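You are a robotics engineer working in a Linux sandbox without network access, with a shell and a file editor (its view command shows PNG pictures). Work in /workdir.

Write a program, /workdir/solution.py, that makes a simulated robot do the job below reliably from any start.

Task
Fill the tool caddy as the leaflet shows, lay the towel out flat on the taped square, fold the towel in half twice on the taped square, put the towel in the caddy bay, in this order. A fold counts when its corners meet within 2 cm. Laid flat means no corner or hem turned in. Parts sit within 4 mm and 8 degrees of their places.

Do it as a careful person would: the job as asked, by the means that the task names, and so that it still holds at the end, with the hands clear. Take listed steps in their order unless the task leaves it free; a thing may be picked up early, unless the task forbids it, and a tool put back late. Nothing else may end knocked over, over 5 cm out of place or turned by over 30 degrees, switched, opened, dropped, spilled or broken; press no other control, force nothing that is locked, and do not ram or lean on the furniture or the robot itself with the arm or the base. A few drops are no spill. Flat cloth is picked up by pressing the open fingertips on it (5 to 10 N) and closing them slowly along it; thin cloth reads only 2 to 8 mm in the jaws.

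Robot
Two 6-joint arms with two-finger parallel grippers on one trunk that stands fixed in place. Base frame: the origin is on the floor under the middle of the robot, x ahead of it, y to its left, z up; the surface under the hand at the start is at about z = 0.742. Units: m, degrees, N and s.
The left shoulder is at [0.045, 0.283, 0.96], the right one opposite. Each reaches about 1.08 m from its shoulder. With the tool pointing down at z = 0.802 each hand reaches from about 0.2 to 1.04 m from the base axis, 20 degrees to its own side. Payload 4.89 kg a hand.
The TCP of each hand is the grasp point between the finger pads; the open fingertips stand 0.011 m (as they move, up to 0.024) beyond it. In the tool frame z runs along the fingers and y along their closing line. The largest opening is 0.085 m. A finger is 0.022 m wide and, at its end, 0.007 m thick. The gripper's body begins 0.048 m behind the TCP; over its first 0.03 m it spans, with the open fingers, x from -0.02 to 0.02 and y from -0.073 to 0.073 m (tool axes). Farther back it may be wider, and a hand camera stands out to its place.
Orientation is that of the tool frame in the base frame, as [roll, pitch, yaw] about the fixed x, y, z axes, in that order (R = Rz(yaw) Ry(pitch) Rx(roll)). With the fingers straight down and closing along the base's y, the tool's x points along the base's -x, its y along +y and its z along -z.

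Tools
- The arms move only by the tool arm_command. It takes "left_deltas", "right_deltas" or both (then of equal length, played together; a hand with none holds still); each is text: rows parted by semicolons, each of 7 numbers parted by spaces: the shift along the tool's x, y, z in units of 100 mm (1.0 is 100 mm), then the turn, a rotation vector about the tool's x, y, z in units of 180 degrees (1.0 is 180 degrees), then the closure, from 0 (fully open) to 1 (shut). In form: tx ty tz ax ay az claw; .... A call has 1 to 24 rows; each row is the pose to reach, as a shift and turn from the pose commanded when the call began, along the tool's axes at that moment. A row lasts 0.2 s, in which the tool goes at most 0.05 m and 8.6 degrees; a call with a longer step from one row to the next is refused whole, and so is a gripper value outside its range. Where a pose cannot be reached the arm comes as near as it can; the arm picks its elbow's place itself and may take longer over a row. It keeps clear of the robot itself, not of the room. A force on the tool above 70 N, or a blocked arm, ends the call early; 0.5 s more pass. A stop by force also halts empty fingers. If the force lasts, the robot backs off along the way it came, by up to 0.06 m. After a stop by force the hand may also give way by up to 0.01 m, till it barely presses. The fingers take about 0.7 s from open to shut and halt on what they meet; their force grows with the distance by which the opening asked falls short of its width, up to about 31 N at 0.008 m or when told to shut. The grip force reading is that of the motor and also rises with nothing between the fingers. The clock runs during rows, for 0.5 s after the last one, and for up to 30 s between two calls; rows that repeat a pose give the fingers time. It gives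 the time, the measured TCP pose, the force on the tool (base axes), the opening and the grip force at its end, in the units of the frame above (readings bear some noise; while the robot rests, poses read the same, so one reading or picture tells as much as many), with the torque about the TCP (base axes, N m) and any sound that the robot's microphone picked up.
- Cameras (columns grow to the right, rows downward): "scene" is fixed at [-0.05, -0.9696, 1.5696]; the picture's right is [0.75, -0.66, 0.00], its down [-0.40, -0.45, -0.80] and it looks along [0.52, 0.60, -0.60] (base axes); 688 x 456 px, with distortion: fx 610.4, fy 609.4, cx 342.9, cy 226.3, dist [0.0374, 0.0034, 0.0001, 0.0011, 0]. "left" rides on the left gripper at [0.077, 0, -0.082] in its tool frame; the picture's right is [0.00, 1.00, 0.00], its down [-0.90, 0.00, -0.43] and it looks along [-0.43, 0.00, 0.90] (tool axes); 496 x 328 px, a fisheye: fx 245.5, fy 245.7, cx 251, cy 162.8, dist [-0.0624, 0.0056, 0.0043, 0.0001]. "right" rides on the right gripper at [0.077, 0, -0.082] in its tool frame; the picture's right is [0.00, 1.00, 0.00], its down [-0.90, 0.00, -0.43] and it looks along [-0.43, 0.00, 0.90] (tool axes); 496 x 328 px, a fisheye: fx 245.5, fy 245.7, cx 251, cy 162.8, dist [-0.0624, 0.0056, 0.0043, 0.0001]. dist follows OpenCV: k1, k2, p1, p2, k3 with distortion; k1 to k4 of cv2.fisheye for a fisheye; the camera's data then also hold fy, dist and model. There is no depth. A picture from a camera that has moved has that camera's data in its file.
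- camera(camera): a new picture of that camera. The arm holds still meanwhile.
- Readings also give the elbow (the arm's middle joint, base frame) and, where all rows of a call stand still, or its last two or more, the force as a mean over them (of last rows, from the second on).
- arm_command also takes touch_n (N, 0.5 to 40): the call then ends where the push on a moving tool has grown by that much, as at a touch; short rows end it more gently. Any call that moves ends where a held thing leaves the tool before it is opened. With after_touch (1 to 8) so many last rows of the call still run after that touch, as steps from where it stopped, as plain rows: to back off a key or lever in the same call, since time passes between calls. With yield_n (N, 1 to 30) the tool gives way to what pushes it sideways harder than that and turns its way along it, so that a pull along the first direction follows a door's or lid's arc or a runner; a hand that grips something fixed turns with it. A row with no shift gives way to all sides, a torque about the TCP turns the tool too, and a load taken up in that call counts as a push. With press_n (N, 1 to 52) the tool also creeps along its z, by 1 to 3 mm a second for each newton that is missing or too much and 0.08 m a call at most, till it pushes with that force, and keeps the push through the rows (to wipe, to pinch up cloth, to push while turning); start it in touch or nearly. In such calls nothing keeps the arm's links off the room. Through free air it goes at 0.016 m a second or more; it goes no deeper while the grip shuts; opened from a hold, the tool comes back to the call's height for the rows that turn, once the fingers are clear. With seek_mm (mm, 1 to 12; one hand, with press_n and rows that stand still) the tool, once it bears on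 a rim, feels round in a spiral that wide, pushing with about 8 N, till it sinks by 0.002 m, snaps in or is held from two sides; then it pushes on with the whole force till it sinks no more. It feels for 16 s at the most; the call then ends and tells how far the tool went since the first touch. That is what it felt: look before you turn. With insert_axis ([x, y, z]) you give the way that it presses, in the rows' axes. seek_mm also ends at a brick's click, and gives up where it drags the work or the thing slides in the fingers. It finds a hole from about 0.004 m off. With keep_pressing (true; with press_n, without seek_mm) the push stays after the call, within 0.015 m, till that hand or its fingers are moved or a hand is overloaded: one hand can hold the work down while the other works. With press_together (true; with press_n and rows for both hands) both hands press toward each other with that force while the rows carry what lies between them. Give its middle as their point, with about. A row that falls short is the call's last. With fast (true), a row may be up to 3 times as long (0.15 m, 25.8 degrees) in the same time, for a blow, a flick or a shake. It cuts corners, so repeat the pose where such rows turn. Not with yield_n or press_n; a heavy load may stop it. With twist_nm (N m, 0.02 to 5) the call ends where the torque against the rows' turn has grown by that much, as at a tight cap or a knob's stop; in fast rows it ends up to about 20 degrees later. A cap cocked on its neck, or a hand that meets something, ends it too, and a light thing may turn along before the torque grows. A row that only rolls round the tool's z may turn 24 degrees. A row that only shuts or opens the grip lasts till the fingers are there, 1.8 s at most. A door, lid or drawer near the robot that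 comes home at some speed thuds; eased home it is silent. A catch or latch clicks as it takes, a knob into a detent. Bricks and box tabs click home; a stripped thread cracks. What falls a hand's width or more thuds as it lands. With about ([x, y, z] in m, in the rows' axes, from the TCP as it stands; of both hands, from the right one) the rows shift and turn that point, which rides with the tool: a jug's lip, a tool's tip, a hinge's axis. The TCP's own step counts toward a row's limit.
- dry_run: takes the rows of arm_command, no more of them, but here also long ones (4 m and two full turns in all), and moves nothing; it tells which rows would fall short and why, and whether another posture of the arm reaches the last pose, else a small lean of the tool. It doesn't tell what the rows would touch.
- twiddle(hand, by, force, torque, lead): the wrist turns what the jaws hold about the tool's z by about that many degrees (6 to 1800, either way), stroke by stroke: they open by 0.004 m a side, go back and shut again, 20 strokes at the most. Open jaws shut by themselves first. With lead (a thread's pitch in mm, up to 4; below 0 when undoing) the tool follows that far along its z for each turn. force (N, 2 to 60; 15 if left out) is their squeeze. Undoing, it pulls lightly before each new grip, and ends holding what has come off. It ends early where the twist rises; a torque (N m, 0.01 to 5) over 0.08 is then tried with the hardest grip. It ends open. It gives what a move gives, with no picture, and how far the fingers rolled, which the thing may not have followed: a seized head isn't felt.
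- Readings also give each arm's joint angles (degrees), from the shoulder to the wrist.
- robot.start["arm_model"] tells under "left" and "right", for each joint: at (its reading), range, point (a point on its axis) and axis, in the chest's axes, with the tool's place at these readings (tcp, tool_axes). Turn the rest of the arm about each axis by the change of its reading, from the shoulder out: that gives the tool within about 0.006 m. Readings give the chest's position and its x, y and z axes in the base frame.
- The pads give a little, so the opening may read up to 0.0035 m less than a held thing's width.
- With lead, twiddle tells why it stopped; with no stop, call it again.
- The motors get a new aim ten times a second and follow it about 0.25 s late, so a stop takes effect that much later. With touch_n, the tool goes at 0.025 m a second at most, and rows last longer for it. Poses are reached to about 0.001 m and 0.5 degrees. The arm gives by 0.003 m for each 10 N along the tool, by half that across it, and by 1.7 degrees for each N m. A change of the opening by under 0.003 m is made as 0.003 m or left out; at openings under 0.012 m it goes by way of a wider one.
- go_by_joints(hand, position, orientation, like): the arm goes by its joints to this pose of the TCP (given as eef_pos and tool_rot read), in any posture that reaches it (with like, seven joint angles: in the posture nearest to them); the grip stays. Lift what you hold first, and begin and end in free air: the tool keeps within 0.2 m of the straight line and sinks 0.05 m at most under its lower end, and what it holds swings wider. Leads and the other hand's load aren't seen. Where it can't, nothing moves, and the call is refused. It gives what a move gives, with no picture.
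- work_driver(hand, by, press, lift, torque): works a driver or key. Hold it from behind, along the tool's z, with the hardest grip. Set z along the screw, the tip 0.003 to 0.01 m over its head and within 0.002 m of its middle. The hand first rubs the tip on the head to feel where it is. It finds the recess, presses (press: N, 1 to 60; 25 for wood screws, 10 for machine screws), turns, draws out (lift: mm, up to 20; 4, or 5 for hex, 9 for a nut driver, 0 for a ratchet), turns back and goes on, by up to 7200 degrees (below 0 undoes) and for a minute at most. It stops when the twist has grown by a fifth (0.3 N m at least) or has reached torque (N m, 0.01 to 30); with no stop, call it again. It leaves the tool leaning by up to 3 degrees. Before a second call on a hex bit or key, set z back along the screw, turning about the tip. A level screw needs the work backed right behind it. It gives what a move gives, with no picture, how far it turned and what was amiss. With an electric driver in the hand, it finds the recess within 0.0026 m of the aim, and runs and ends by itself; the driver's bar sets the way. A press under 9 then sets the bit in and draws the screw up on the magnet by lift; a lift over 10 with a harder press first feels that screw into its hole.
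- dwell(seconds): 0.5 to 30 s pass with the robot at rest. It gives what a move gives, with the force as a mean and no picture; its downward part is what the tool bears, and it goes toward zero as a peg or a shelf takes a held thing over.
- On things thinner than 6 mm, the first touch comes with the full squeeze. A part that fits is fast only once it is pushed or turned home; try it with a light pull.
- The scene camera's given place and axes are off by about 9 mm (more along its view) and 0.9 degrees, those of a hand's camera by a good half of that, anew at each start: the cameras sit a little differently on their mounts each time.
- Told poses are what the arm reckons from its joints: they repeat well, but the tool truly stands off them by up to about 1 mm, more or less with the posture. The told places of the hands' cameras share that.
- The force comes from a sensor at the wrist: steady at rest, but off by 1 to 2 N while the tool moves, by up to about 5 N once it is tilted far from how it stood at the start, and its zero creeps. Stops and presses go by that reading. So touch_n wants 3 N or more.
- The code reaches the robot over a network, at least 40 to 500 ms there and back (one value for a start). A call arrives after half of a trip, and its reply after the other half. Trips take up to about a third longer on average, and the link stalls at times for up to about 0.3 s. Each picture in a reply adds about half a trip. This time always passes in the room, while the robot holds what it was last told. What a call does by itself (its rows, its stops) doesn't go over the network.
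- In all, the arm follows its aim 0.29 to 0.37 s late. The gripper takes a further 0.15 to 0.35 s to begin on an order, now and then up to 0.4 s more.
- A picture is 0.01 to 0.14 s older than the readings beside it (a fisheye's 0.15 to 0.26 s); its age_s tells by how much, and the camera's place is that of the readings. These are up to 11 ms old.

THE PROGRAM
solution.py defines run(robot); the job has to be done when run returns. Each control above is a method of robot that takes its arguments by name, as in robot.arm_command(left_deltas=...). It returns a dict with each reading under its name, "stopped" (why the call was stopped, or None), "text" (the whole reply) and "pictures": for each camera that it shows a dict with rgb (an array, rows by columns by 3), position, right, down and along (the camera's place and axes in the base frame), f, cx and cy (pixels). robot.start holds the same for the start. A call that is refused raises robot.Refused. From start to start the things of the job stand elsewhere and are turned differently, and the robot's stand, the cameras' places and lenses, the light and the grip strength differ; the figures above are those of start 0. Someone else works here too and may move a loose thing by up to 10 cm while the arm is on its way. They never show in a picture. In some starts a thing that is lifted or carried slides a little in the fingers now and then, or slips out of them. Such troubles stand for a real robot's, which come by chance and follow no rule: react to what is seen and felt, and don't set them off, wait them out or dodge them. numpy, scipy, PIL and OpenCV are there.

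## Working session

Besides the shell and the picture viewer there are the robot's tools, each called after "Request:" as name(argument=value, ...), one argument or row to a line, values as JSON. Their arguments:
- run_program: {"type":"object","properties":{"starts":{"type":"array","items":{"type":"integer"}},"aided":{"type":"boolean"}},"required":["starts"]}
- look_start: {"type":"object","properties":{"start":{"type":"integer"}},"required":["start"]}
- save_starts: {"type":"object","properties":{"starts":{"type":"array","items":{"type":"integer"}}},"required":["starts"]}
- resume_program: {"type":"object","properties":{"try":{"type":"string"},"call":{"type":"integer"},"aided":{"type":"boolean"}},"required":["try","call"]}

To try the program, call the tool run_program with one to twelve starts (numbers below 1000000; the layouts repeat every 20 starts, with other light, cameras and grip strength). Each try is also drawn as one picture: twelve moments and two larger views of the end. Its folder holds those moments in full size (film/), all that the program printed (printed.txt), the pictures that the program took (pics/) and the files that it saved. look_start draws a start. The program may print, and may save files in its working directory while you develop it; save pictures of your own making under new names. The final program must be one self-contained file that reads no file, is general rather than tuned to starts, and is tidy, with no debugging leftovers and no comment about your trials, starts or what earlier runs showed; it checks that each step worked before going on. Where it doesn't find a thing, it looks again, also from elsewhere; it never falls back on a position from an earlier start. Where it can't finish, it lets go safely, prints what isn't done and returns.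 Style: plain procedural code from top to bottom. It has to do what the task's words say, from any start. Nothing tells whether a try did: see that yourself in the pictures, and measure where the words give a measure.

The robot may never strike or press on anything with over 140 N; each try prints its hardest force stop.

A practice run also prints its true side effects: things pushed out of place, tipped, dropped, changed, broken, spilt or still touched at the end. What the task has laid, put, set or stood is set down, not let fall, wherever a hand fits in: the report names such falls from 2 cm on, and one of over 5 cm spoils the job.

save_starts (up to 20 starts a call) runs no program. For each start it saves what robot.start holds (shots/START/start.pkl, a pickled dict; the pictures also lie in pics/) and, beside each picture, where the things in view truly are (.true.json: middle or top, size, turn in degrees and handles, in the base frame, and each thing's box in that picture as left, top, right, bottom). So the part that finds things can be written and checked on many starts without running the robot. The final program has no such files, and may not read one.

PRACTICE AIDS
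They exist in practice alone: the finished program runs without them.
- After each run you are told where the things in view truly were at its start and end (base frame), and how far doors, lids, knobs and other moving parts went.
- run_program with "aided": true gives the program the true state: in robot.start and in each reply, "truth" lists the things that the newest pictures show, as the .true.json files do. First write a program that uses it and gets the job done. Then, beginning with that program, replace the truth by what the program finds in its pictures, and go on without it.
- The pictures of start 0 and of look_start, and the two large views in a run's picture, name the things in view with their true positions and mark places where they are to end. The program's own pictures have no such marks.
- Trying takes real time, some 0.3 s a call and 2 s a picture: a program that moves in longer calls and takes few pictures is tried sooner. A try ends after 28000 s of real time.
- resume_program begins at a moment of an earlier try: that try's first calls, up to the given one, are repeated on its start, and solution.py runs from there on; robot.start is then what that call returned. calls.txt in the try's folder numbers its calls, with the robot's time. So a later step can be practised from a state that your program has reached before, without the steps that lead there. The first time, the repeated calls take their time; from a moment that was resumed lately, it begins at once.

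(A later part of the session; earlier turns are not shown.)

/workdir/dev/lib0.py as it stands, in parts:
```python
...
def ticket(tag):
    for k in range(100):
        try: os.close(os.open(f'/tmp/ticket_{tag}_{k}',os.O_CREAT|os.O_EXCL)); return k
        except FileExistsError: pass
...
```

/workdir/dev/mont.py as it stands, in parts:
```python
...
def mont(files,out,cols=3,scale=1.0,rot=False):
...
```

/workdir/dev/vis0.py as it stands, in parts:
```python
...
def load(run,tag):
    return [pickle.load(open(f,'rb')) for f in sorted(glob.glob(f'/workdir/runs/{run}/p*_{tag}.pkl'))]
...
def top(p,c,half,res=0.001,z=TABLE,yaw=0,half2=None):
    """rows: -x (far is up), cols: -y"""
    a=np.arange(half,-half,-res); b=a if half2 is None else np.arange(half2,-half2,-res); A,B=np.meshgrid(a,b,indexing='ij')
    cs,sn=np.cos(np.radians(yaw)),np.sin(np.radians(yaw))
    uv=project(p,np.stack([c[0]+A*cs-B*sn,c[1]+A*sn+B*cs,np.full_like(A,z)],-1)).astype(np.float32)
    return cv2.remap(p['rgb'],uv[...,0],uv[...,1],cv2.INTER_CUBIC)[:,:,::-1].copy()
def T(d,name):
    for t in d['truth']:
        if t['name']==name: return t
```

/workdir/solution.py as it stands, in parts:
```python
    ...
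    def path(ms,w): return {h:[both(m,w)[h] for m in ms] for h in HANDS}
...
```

Request:
run_program(
  starts=[1,21,41,61,81,101,121,141,161,181],
  aided=true,
)

```text
start 1: the program ran to its end; ended at 77 s after 28 calls; force stops 0; side effects: none; picture: runs/007_start1/film.png
truly, at the start (base frame, m): tool caddy middle [0.624, -0.077, 0.756], turned -93.0 degrees; agate mortar middle [0.478, -0.285, 0.761], turned -90.0 degrees; brass sieve middle [0.551, -0.286, 0.76], turned -90.0 degrees; agate pestle middle [0.609, -0.286, 0.783], turned -90.0 degrees; powder brush middle [0.66, -0.286, 0.797], turned -90.0 degrees; micro spatula middle [0.711, -0.286, 0.802], turned -90.0 degrees; towel middle [0.535, 0.241, 0.759], its own corners [[0.491, 0.153, 0.743], [0.51, 0.292, 0.751], [0.501, 0.405, 0.743], [0.678, 0.206, 0.743]], 36% lying open; taped square top [0.65, 0.31, 0.742], turned -90.0 degrees; caddy bay top [0.588, -0.075, 0.746], turned -93.0 degrees; white drying tray middle [0.591, -0.286, 0.754], turned -90.0 degrees; grinding kit leaflet middle [0.919, -0.189, 0.875], turned -88.0 degrees
truly, at the end (base frame, m): tool caddy middle [0.624, -0.077, 0.756], turned -93.0 degrees; agate mortar middle [0.478, -0.285, 0.761], turned -90.0 degrees; brass sieve middle [0.551, -0.286, 0.76], turned -90.0 degrees; agate pestle middle [0.609, -0.286, 0.783], turned -90.0 degrees; powder brush middle [0.66, -0.286, 0.797], turned -90.0 degrees; micro spatula middle [0.711, -0.286, 0.802], turned -90.0 degrees; towel middle [0.664, 0.353, 0.747], its own corners [[0.569, 0.233, 0.743], [0.489, 0.438, 0.743], [0.834, 0.431, 0.743], [0.79, 0.374, 0.745]], 51% lying open; taped square top [0.65, 0.31, 0.742], turned -90.0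 degrees; caddy bay top [0.588, -0.075, 0.746], turned -93.0 degrees; white drying tray middle [0.591, -0.286, 0.754], turned -90.0 degrees
(0.045, 0.06, 0, 0.015, 'yaw', 0, 0.015, 0.04, 0.5, 0, 0.015)
gaps (0.0027, 0.0021) w 0.275
flat 01:294 12:337 23:284 03:343 02:450 13:441 open 0.97 top 17
held1 01:294 12:337 23:284 03:343 02:450 13:441 open 0.97 top 17 (0.0, 0.0)
fold1 01:294 12:337 23:284 03:343 02:450 13:441 open 0.97 top 17
held2 01:220 12:345 23:74 03:261 02:330 13:311 open 0.52 top 35 0.0027
fold2 01:220 12:345 23:72 03:262 02:330 13:307 open 0.51 top 34

start 21: the program ran to its end; ended at 15 s after 6 calls; force stops 0; side effects: gk towel is still touched; picture: runs/007_start21/film.png
truly, at the start (base frame, m): tool caddy middle [0.624, -0.077, 0.756], turned -93.0 degrees; agate mortar middle [0.478, -0.285, 0.761], turned -90.0 degrees; brass sieve middle [0.551, -0.286, 0.76], turned -90.0 degrees; agate pestle middle [0.609, -0.286, 0.783], turned -90.0 degrees; powder brush middle [0.66, -0.286, 0.797], turned -90.0 degrees; micro spatula middle [0.711, -0.286, 0.802], turned -90.0 degrees; towel middle [0.535, 0.241, 0.759], its own corners [[0.491, 0.153, 0.743], [0.51, 0.292, 0.751], [0.501, 0.405, 0.743], [0.678, 0.206, 0.743]], 36% lying open; taped square top [0.65, 0.31, 0.742], turned -90.0 degrees; caddy bay top [0.588, -0.075, 0.746], turned -93.0 degrees; white drying tray middle [0.591, -0.286, 0.754], turned -90.0 degrees; grinding kit leaflet middle [0.919, -0.189, 0.875], turned -88.0 degrees
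truly, at the end (base frame, m): tool caddy middle [0.624, -0.077, 0.756], turned -93.0 degrees; agate mortar middle [0.478, -0.285, 0.761], turned -90.0 degrees; brass sieve middle [0.551, -0.286, 0.76], turned -90.0 degrees; agate pestle middle [0.609, -0.286, 0.783], turned -90.0 degrees; powder brush middle [0.66, -0.286, 0.797], turned -90.0 degrees; micro spatula middle [0.711, -0.286, 0.802], turned -90.0 degrees; towel middle [0.502, 0.159, 0.876], its own corners [[0.457, 0.092, 0.781], [0.538, 0.264, 0.744], [0.457, 0.155, 0.829], [0.506, 0.149, 1.095]], 19% lying open; taped square top [0.65, 0.31, 0.742], turned -90.0 degrees; caddy bay top [0.588, -0.075, 0.746], turned -93.0 degrees
(0.028, 0.05, 1, 0.005, 'yaw', 0, 0.01, 0.025, 0.5, 0, 0.015)
gaps (0.0, 0.0015) w 0.310

start 41: the program ran to its end; ended at 66 s after 28 calls; force stops 0; side effects: none; picture: runs/007_start41/film.png
truly, at the start (base frame, m): tool caddy middle [0.624, -0.077, 0.756], turned -93.0 degrees; agate mortar middle [0.478, -0.285, 0.761], turned -90.0 degrees; brass sieve middle [0.551, -0.286, 0.76], turned -90.0 degrees; agate pestle middle [0.609, -0.286, 0.783], turned -90.0 degrees; powder brush middle [0.66, -0.286, 0.797], turned -90.0 degrees; micro spatula middle [0.711, -0.286, 0.802], turned -90.0 degrees; towel middle [0.535, 0.241, 0.759], its own corners [[0.491, 0.153, 0.743], [0.51, 0.292, 0.751], [0.501, 0.405, 0.743], [0.678, 0.206, 0.743]], 36% lying open; taped square top [0.65, 0.31, 0.742], turned -90.0 degrees; caddy bay top [0.588, -0.075, 0.746], turned -93.0 degrees; white drying tray middle [0.591, -0.286, 0.754], turned -90.0 degrees; grinding kit leaflet middle [0.919, -0.189, 0.875], turned -88.0 degrees
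truly, at the end (base frame, m): tool caddy middle [0.624, -0.077, 0.756], turned -93.0 degrees; agate mortar middle [0.478, -0.285, 0.761], turned -90.0 degrees; brass sieve middle [0.551, -0.286, 0.76], turned -90.0 degrees; agate pestle middle [0.609, -0.286, 0.783], turned -90.0 degrees; powder brush middle [0.66, -0.286, 0.797], turned -90.0 degrees; micro spatula middle [0.711, -0.286, 0.802], turned -90.0 degrees; towel middle [0.654, 0.36, 0.748], its own corners [[0.579, 0.241, 0.743], [0.475, 0.443, 0.743], [0.825, 0.446, 0.744], [0.731, 0.347, 0.745]], 53% lying open; taped square top [0.65, 0.31, 0.742], turned -90.0 degrees; caddy bay top [0.588, -0.075, 0.746], turned -93.0 degrees; white drying tray middle [0.591, -0.286, 0.754], turned -90.0 degrees
(0.035, 0.055, 1, 0.025, 'yaw', 30, 0.02, 0.03, 0.35, 30, 0.02)
gaps (0.0017, 0.0019) w 0.270
flat 01:290 12:350 23:285 03:347 02:457 13:446 open 0.98 top 10
held1 01:290 12:350 23:285 03:347 02:457 13:446 open 0.98 top 10 (0.0, 0.0)
fold1 01:290 12:350 23:285 03:347 02:457 13:446 open 0.98 top 10
held2 01:228 12:350 23:135 03:185 02:320 13:273 open 0.53 top 43 0.0019
fold2 01:227 12:350 23:136 03:185 02:320 13:273 open 0.53 top 35

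start 61: the program ran to its end; ended at 17 s after 6 calls; force stops 0; side effects: gk towel is still touched; picture: runs/007_start61/film.png
truly, at the start (base frame, m): tool caddy middle [0.624, -0.077, 0.756], turned -93.0 degrees; agate mortar middle [0.478, -0.285, 0.761], turned -90.0 degrees; brass sieve middle [0.551, -0.286, 0.76], turned -90.0 degrees; agate pestle middle [0.609, -0.286, 0.783], turned -90.0 degrees; powder brush middle [0.66, -0.286, 0.797], turned -90.0 degrees; micro spatula middle [0.711, -0.286, 0.802], turned -90.0 degrees; towel middle [0.535, 0.241, 0.759], its own corners [[0.491, 0.153, 0.743], [0.51, 0.292, 0.751], [0.501, 0.405, 0.743], [0.678, 0.206, 0.743]], 36% lying open; taped square top [0.65, 0.31, 0.742], turned -90.0 degrees; caddy bay top [0.588, -0.075, 0.746], turned -93.0 degrees; white drying tray middle [0.591, -0.286, 0.754], turned -90.0 degrees; grinding kit leaflet middle [0.919, -0.189, 0.875], turned -88.0 degrees
truly, at the end (base frame, m): tool caddy middle [0.624, -0.077, 0.756], turned -93.0 degrees; agate mortar middle [0.478, -0.285, 0.761], turned -90.0 degrees; brass sieve middle [0.551, -0.286, 0.76], turned -90.0 degrees; agate pestle middle [0.609, -0.286, 0.783], turned -90.0 degrees; powder brush middle [0.66, -0.286, 0.797], turned -90.0 degrees; micro spatula middle [0.711, -0.286, 0.802], turned -90.0 degrees; towel middle [0.507, 0.164, 0.876], its own corners [[0.511, 0.109, 0.774], [0.546, 0.267, 0.743], [0.456, 0.195, 0.838], [0.503, 0.149, 1.093]], 17% lying open; taped square top [0.65, 0.31, 0.742], turned -90.0 degrees; caddy bay top [0.588, -0.075, 0.746], turned -93.0 degrees
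(0.028, 0.05, 1, 0.02, 'x', 30, 0.015, 0.02, 0.5, 30, 0.015)
gaps (0.0, 0.0019) w 0.310

start 81: the program ran to its end; ended at 68 s after 28 calls; force stops 0; side effects: none; picture: runs/007_start81/film.png
truly, at the start (base frame, m): tool caddy middle [0.624, -0.077, 0.756], turned -93.0 degrees; agate mortar middle [0.478, -0.285, 0.761], turned -90.0 degrees; brass sieve middle [0.551, -0.286, 0.76], turned -90.0 degrees; agate pestle middle [0.609, -0.286, 0.783], turned -90.0 degrees; powder brush middle [0.66, -0.286, 0.797], turned -90.0 degrees; micro spatula middle [0.711, -0.286, 0.802], turned -90.0 degrees; towel middle [0.535, 0.241, 0.759], its own corners [[0.491, 0.153, 0.743], [0.51, 0.292, 0.751], [0.501, 0.405, 0.743], [0.678, 0.206, 0.743]], 36% lying open; taped square top [0.65, 0.31, 0.742], turned -90.0 degrees; caddy bay top [0.588, -0.075, 0.746], turned -93.0 degrees; white drying tray middle [0.591, -0.286, 0.754], turned -90.0 degrees
truly, at the end (base frame, m): tool caddy middle [0.624, -0.077, 0.756], turned -93.0 degrees; agate mortar middle [0.478, -0.285, 0.761], turned -90.0 degrees; brass sieve middle [0.551, -0.286, 0.76], turned -90.0 degrees; agate pestle middle [0.609, -0.286, 0.783], turned -90.0 degrees; powder brush middle [0.66, -0.286, 0.797], turned -90.0 degrees; micro spatula middle [0.711, -0.286, 0.802], turned -90.0 degrees; towel middle [0.661, 0.347, 0.747], its own corners [[0.598, 0.202, 0.743], [0.477, 0.436, 0.743], [0.828, 0.44, 0.75], [0.769, 0.34, 0.745]], 60% lying open; taped square top [0.65, 0.31, 0.742], turned -90.0 degrees; caddy bay top [0.588, -0.075, 0.746], turned -93.0 degrees; white drying tray middle [0.591, -0.286, 0.754], turned -90.0 degrees
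(0.035, 0.055, 1, 0.01, 'x', 0, 0.015, 0.03, 0.5, 45, 0.015)
gaps (0.0021, 0.0023) w 0.274
flat 01:290 12:349 23:282 03:341 02:455 13:441 open 0.98 top 13
held1 01:290 12:349 23:282 03:341 02:455 13:441 open 0.98 top 13 (0.0, 0.0)
fold1 01:290 12:349 23:282 03:341 02:455 13:441 open 0.98 top 13
held2 01:257 12:352 23:113 03:221 02:328 13:313 open 0.59 top 37 0.0023
fold2 01:263 12:351 23:116 03:219 02:331 13:307 open 0.60 top 30

start 101: the program ran to its end; ended at 65 s after 28 calls; force stops 0; side effects: none; picture: runs/007_start101/film.png
truly, at the start (base frame, m): tool caddy middle [0.624, -0.077, 0.756], turned -93.0 degrees; agate mortar middle [0.478, -0.285, 0.761], turned -90.0 degrees; brass sieve middle [0.551, -0.286, 0.76], turned -90.0 degrees; agate pestle middle [0.609, -0.286, 0.783], turned -90.0 degrees; powder brush middle [0.66, -0.286, 0.797], turned -90.0 degrees; micro spatula middle [0.711, -0.286, 0.802], turned -90.0 degrees; towel middle [0.535, 0.241, 0.759], its own corners [[0.491, 0.153, 0.743], [0.51, 0.292, 0.751], [0.501, 0.405, 0.743], [0.678, 0.206, 0.743]], 36% lying open; taped square top [0.65, 0.31, 0.742], turned -90.0 degrees; caddy bay top [0.588, -0.075, 0.746], turned -93.0 degrees; white drying tray middle [0.591, -0.286, 0.754], turned -90.0 degrees; grinding kit leaflet middle [0.919, -0.189, 0.875], turned -88.0 degrees
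truly, at the end (base frame, m): tool caddy middle [0.624, -0.077, 0.756], turned -93.0 degrees; agate mortar middle [0.478, -0.285, 0.761], turned -90.0 degrees; brass sieve middle [0.551, -0.286, 0.76], turned -90.0 degrees; agate pestle middle [0.609, -0.286, 0.783], turned -90.0 degrees; powder brush middle [0.66, -0.286, 0.797], turned -90.0 degrees; micro spatula middle [0.711, -0.286, 0.802], turned -90.0 degrees; towel middle [0.668, 0.358, 0.748], its own corners [[0.596, 0.221, 0.744], [0.483, 0.433, 0.743], [0.822, 0.453, 0.743], [0.766, 0.36, 0.745]], 55% lying open; taped square top [0.65, 0.31, 0.742], turned -90.0 degrees; caddy bay top [0.588, -0.075, 0.746], turned -93.0 degrees; white drying tray middle [0.591, -0.286, 0.754], turned -90.0 degrees
(0.045, 0.06, 1, 0.025, 'yaw', 0, 0.025, 0.04, 0.5, 0, 0.025)
gaps (0.0024, 0.0028) w 0.264
flat 01:293 12:336 23:286 03:337 02:447 13:441 open 0.98 top 17
held1 01:293 12:336 23:286 03:337 02:447 13:441 open 0.98 top 17 (0.0, 0.0)
fold1 01:293 12:336 23:286 03:337 02:447 13:441 open 0.98 top 17
held2 01:243 12:339 23:104 03:223 02:323 13:297 open 0.56 top 42 0.0024
fold2 01:240 12:339 23:108 03:219 02:323 13:292 open 0.55 top 35

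start 121: the program ran to its end; ended at 60 s after 28 calls; force stops 0; side effects: none; picture: runs/007_start121/film.png
truly, at the start (base frame, m): tool caddy middle [0.624, -0.077, 0.756], turned -93.0 degrees; agate mortar middle [0.478, -0.285, 0.761], turned -90.0 degrees; brass sieve middle [0.551, -0.285, 0.76], turned -90.0 degrees; agate pestle middle [0.609, -0.286, 0.783], turned -90.0 degrees; powder brush middle [0.66, -0.286, 0.797], turned -90.0 degrees; micro spatula middle [0.711, -0.286, 0.802], turned -90.0 degrees; towel middle [0.535, 0.241, 0.759], its own corners [[0.491, 0.153, 0.743], [0.51, 0.293, 0.751], [0.5, 0.406, 0.743], [0.678, 0.207, 0.743]], 36% lying open; taped square top [0.65, 0.31, 0.742], turned -90.0 degrees; caddy bay top [0.588, -0.075, 0.746], turned -93.0 degrees; white drying tray middle [0.591, -0.286, 0.754], turned -90.0 degrees; grinding kit leaflet middle [0.919, -0.188, 0.875], turned -88.0 degrees
truly, at the end (base frame, m): tool caddy middle [0.624, -0.077, 0.756], turned -93.0 degrees; agate mortar middle [0.478, -0.285, 0.761], turned -90.0 degrees; brass sieve middle [0.551, -0.285, 0.76], turned -90.0 degrees; agate pestle middle [0.609, -0.286, 0.783], turned -90.0 degrees; powder brush middle [0.66, -0.286, 0.797], turned -90.0 degrees; micro spatula middle [0.711, -0.286, 0.802], turned -90.0 degrees; towel middle [0.656, 0.359, 0.747], its own corners [[0.585, 0.253, 0.743], [0.475, 0.43, 0.743], [0.826, 0.448, 0.743], [0.704, 0.317, 0.752]], 51% lying open; taped square top [0.65, 0.31, 0.742], turned -90.0 degrees; caddy bay top [0.588, -0.075, 0.746], turned -93.0 degrees; white drying tray middle [0.591, -0.286, 0.754], turned -90.0 degrees
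(0.035, 0.055, 1, 0.02, 'fix', 0, 0.015, 0.03, 0.25, 0, 0.015)
gaps (0.0021, 0.0024) w 0.273
flat 01:291 12:349 23:287 03:344 02:458 13:444 open 0.98 top 14
held1 01:291 12:349 23:287 03:344 02:458 13:444 open 0.98 top 14 (0.0, 0.0)
fold1 01:291 12:349 23:287 03:344 02:458 13:444 open 0.98 top 14
held2 01:208 12:351 23:178 03:135 02:309 13:255 open 0.51 top 38 0.0024
fold2 01:208 12:351 23:179 03:135 02:310 13:255 open 0.51 top 37

start 141: the program ran to its end; ended at 65 s after 28 calls; force stops 0; side effects: none; picture: runs/007_start141/film.png
truly, at the start (base frame, m): tool caddy middle [0.624, -0.077, 0.756], turned -93.0 degrees; agate mortar middle [0.478, -0.285, 0.761], turned -90.0 degrees; brass sieve middle [0.551, -0.286, 0.76], turned -90.0 degrees; agate pestle middle [0.609, -0.286, 0.783], turned -90.0 degrees; powder brush middle [0.66, -0.286, 0.797], turned -90.0 degrees; micro spatula middle [0.711, -0.286, 0.802], turned -90.0 degrees; towel middle [0.535, 0.241, 0.759], its own corners [[0.491, 0.153, 0.743], [0.51, 0.292, 0.751], [0.501, 0.405, 0.743], [0.678, 0.206, 0.743]], 36% lying open; taped square top [0.65, 0.31, 0.742], turned -90.0 degrees; caddy bay top [0.588, -0.075, 0.746], turned -93.0 degrees; white drying tray middle [0.591, -0.286, 0.754], turned -90.0 degrees; grinding kit leaflet middle [0.919, -0.189, 0.875], turned -88.0 degrees
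truly, at the end (base frame, m): tool caddy middle [0.624, -0.077, 0.756], turned -93.0 degrees; agate mortar middle [0.478, -0.285, 0.761], turned -90.0 degrees; brass sieve middle [0.551, -0.286, 0.76], turned -90.0 degrees; agate pestle middle [0.609, -0.286, 0.783], turned -90.0 degrees; powder brush middle [0.66, -0.286, 0.797], turned -90.0 degrees; micro spatula middle [0.711, -0.286, 0.802], turned -90.0 degrees; towel middle [0.658, 0.354, 0.747], its own corners [[0.584, 0.216, 0.743], [0.474, 0.436, 0.743], [0.825, 0.446, 0.743], [0.808, 0.428, 0.765]], 56% lying open; taped square top [0.65, 0.31, 0.742], turned -90.0 degrees; caddy bay top [0.588, -0.075, 0.746], turned -93.0 degrees; white drying tray middle [0.591, -0.286, 0.754], turned -90.0 degrees
(0.035, 0.055, 1, 0.015, 'yaw', 0, 0.015, 0.03, 0.5, 30, 0.015)
gaps (0.002, 0.0024) w 0.276
flat 01:290 12:348 23:284 03:349 02:455 13:447 open 0.98 top 12
held1 01:290 12:348 23:284 03:349 02:455 13:447 open 0.98 top 12 (0.0, 0.0)
fold1 01:290 12:348 23:284 03:349 02:455 13:447 open 0.98 top 12
held2 01:244 12:350 23:86 03:255 02:330 13:327 open 0.56 top 39 0.0024
fold2 01:245 12:351 23:33 03:309 02:333 13:334 open 0.56 top 28

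start 161: the program ran to its end; ended at 15 s after 6 calls; force stops 0; side effects: gk towel is still touched; picture: runs/007_start161/film.png
truly, at the start (base frame, m): tool caddy middle [0.624, -0.077, 0.756], turned -93.0 degrees; agate mortar middle [0.478, -0.285, 0.761], turned -90.0 degrees; brass sieve middle [0.551, -0.286, 0.76], turned -90.0 degrees; agate pestle middle [0.609, -0.286, 0.783], turned -90.0 degrees; powder brush middle [0.66, -0.286, 0.797], turned -90.0 degrees; micro spatula middle [0.711, -0.286, 0.802], turned -90.0 degrees; towel middle [0.535, 0.241, 0.759], its own corners [[0.491, 0.153, 0.743], [0.51, 0.292, 0.751], [0.501, 0.405, 0.743], [0.678, 0.206, 0.743]], 36% lying open; taped square top [0.65, 0.31, 0.742], turned -90.0 degrees; caddy bay top [0.588, -0.075, 0.746], turned -93.0 degrees; white drying tray middle [0.591, -0.286, 0.754], turned -90.0 degrees; grinding kit leaflet middle [0.919, -0.189, 0.875], turned -88.0 degrees
truly, at the end (base frame, m): tool caddy middle [0.624, -0.077, 0.756], turned -93.0 degrees; agate mortar middle [0.478, -0.285, 0.761], turned -90.0 degrees; brass sieve middle [0.551, -0.286, 0.76], turned -90.0 degrees; agate pestle middle [0.609, -0.286, 0.783], turned -90.0 degrees; powder brush middle [0.66, -0.286, 0.797], turned -90.0 degrees; micro spatula middle [0.711, -0.286, 0.802], turned -90.0 degrees; towel middle [0.503, 0.164, 0.874], its own corners [[0.506, 0.111, 0.775], [0.539, 0.266, 0.743], [0.472, 0.203, 0.824], [0.504, 0.151, 1.094]], 18% lying open; taped square top [0.65, 0.31, 0.742], turned -90.0 degrees; caddy bay top [0.588, -0.075, 0.746], turned -93.0 degrees
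(0.028, 0.05, 0, 0.015, 'yaw', 30, 0.015, 0.025, 0.35, 0, 0.015)
gaps (0.0, 0.0017) w 0.306

start 181: the program ran to its end; ended at 67 s after 28 calls; force stops 0; side effects: none; picture: runs/007_start181/film.png
truly, at the start (base frame, m): tool caddy middle [0.624, -0.077, 0.756], turned -93.0 degrees; agate mortar middle [0.478, -0.285, 0.761], turned -90.0 degrees; brass sieve middle [0.551, -0.286, 0.76], turned -90.0 degrees; agate pestle middle [0.609, -0.286, 0.783], turned -90.0 degrees; powder brush middle [0.66, -0.286, 0.797], turned -90.0 degrees; micro spatula middle [0.711, -0.286, 0.802], turned -90.0 degrees; towel middle [0.535, 0.241, 0.759], its own corners [[0.491, 0.153, 0.743], [0.51, 0.292, 0.751], [0.501, 0.405, 0.743], [0.678, 0.206, 0.743]], 36% lying open; taped square top [0.65, 0.31, 0.742], turned -90.0 degrees; caddy bay top [0.588, -0.075, 0.746], turned -93.0 degrees; white drying tray middle [0.591, -0.286, 0.754], turned -90.0 degrees; grinding kit leaflet middle [0.919, -0.189, 0.875], turned -88.0 degrees
truly, at the end (base frame, m): tool caddy middle [0.624, -0.077, 0.756], turned -93.0 degrees; agate mortar middle [0.478, -0.285, 0.761], turned -90.0 degrees; brass sieve middle [0.551, -0.286, 0.76], turned -90.0 degrees; agate pestle middle [0.609, -0.286, 0.783], turned -90.0 degrees; powder brush middle [0.66, -0.286, 0.797], turned -90.0 degrees; micro spatula middle [0.711, -0.286, 0.802], turned -90.0 degrees; towel middle [0.653, 0.349, 0.747], its own corners [[0.556, 0.229, 0.743], [0.481, 0.429, 0.743], [0.81, 0.419, 0.743], [0.764, 0.376, 0.745]], 50% lying open; taped square top [0.65, 0.31, 0.742], turned -90.0 degrees; caddy bay top [0.588, -0.075, 0.746], turned -93.0 degrees; white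 drying tray middle [0.591, -0.286, 0.754], turned -90.0 degrees
(0.035, 0.055, 0, 0.005, 'yaw', 0, 0.005, 0.03, 0.5, 0, 0.015)
gaps (0.0024, 0.002) w 0.276
flat 01:291 12:322 23:278 03:348 02:432 13:446 open 0.97 top 12
held1 01:291 12:322 23:278 03:348 02:432 13:446 open 0.97 top 12 (0.0, 0.0)
fold1 01:291 12:322 23:278 03:348 02:432 13:446 open 0.97 top 12
held2 01:213 12:329 23:63 03:256 02:316 13:298 open 0.50 top 31 0.0027
fold2 01:213 12:329 23:63 03:254 02:317 13:287 open 0.50 top 31
```

```bash
cd /workdir
tail -14 runs/007_start41/log.txt | cut -c1-420; cat > /tmp/a.py <<'EOF'
import sys; sys.path.insert(0,'/workdir/dev')
from vis0 import *; from mont import mont
ims=[]
for s in (1,41,81,101,121,141,181):
    r=f'007_start{s}'; d=load(r,'flat')[0]; c=np.array(T(d,'taped square')['top'])+[0.13,-0.01,0]; ims.append(top(d['pic'],c,0.07,0.36/450,half2=0.18))
mont(ims,'v/a.jpg',4,1)
EOF
python3 /tmp/a.py
```

```text
  41.5   139 fold     l [0.4977, 0.4226, 0.7903] F[0.8, 0.5, 0.2] gap 0.0000 g35 | r [0.4955, 0.1815, 0.7879] F[0.1, -1.2, 0.8] gap 0.0000 g36  
   pic left held1 ([[0.471, 0.157, 0.744], [0.473, 0.447, 0.743], [0.823, 0.449, 0.744], [0.818, 0.164, 0.743]], 0.98, 0.752)
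  43.7   146 open     l [0.4982, 0.4216, 0.7903] F[1.2, 0.5, 0.3] gap 0.0600 g0 | r [0.495, 0.1812, 0.7879] F[0.1, -1.4, 0.2] gap 0.0600 g0  
  48.5   153 up       l [0.6486, 0.3093, 0.9962] F[-1.1, -0.6, -0.6] gap 0.0835 g0 | r [0.4998, -0.0918, 0.9988] F[-0.2, 0.0, 0.0] gap 0.0600 g0  
   pic left fold1 ([[0.471, 0.157, 0.744], [0.473, 0.447, 0.743], [0.823, 0.449, 0.744], [0.818, 0.164, 0.743]], 0.98, 0.752)
  50.6   158 go       l [0.7041, 0.1591, 0.8608] F[0.0, 0.1, 0.1] gap 0.0835 g0  
  52.0   160 over     l [0.7039, 0.1622, 0.7754] F[-0.4, -0.2, 0.4] gap 0.0547 g0  
  53.7   163 press    l [0.7042, 0.1619, 0.7641] F[-0.5, 0.1, 0.2] gap 0.0547 g0  
  56.7   179 pinch    l [0.705, 0.1889, 0.7674] F[-0.6, -1.7, 6.0] gap 0.0019 g44  
  60.7   202 fold     l [0.7061, 0.418, 0.7888] F[0.9, 0.2, -0.3] gap 0.0019 g44  
   pic left held2 ([[0.58, 0.24, 0.743], [0.475, 0.443, 0.743], [0.825, 0.446, 0.744], [0.731, 0.348, 0.745]], 0.53, 0.785)
  63.0   215 open     l [0.7057, 0.4179, 0.7883] F[0.8, -0.1, -0.4] gap 0.0605 g0  
  65.3   218 up       l [0.6478, 0.3709, 0.9426] F[-0.1, -0.2, -1.0] gap 0.0847 g0  
   pic left fold2 ([[0.579, 0.241, 0.743], [0.475, 0.443, 0.743], [0.825, 0.446, 0.744], [0.731, 0.347, 0.745]], 0.53, 0.777)
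```

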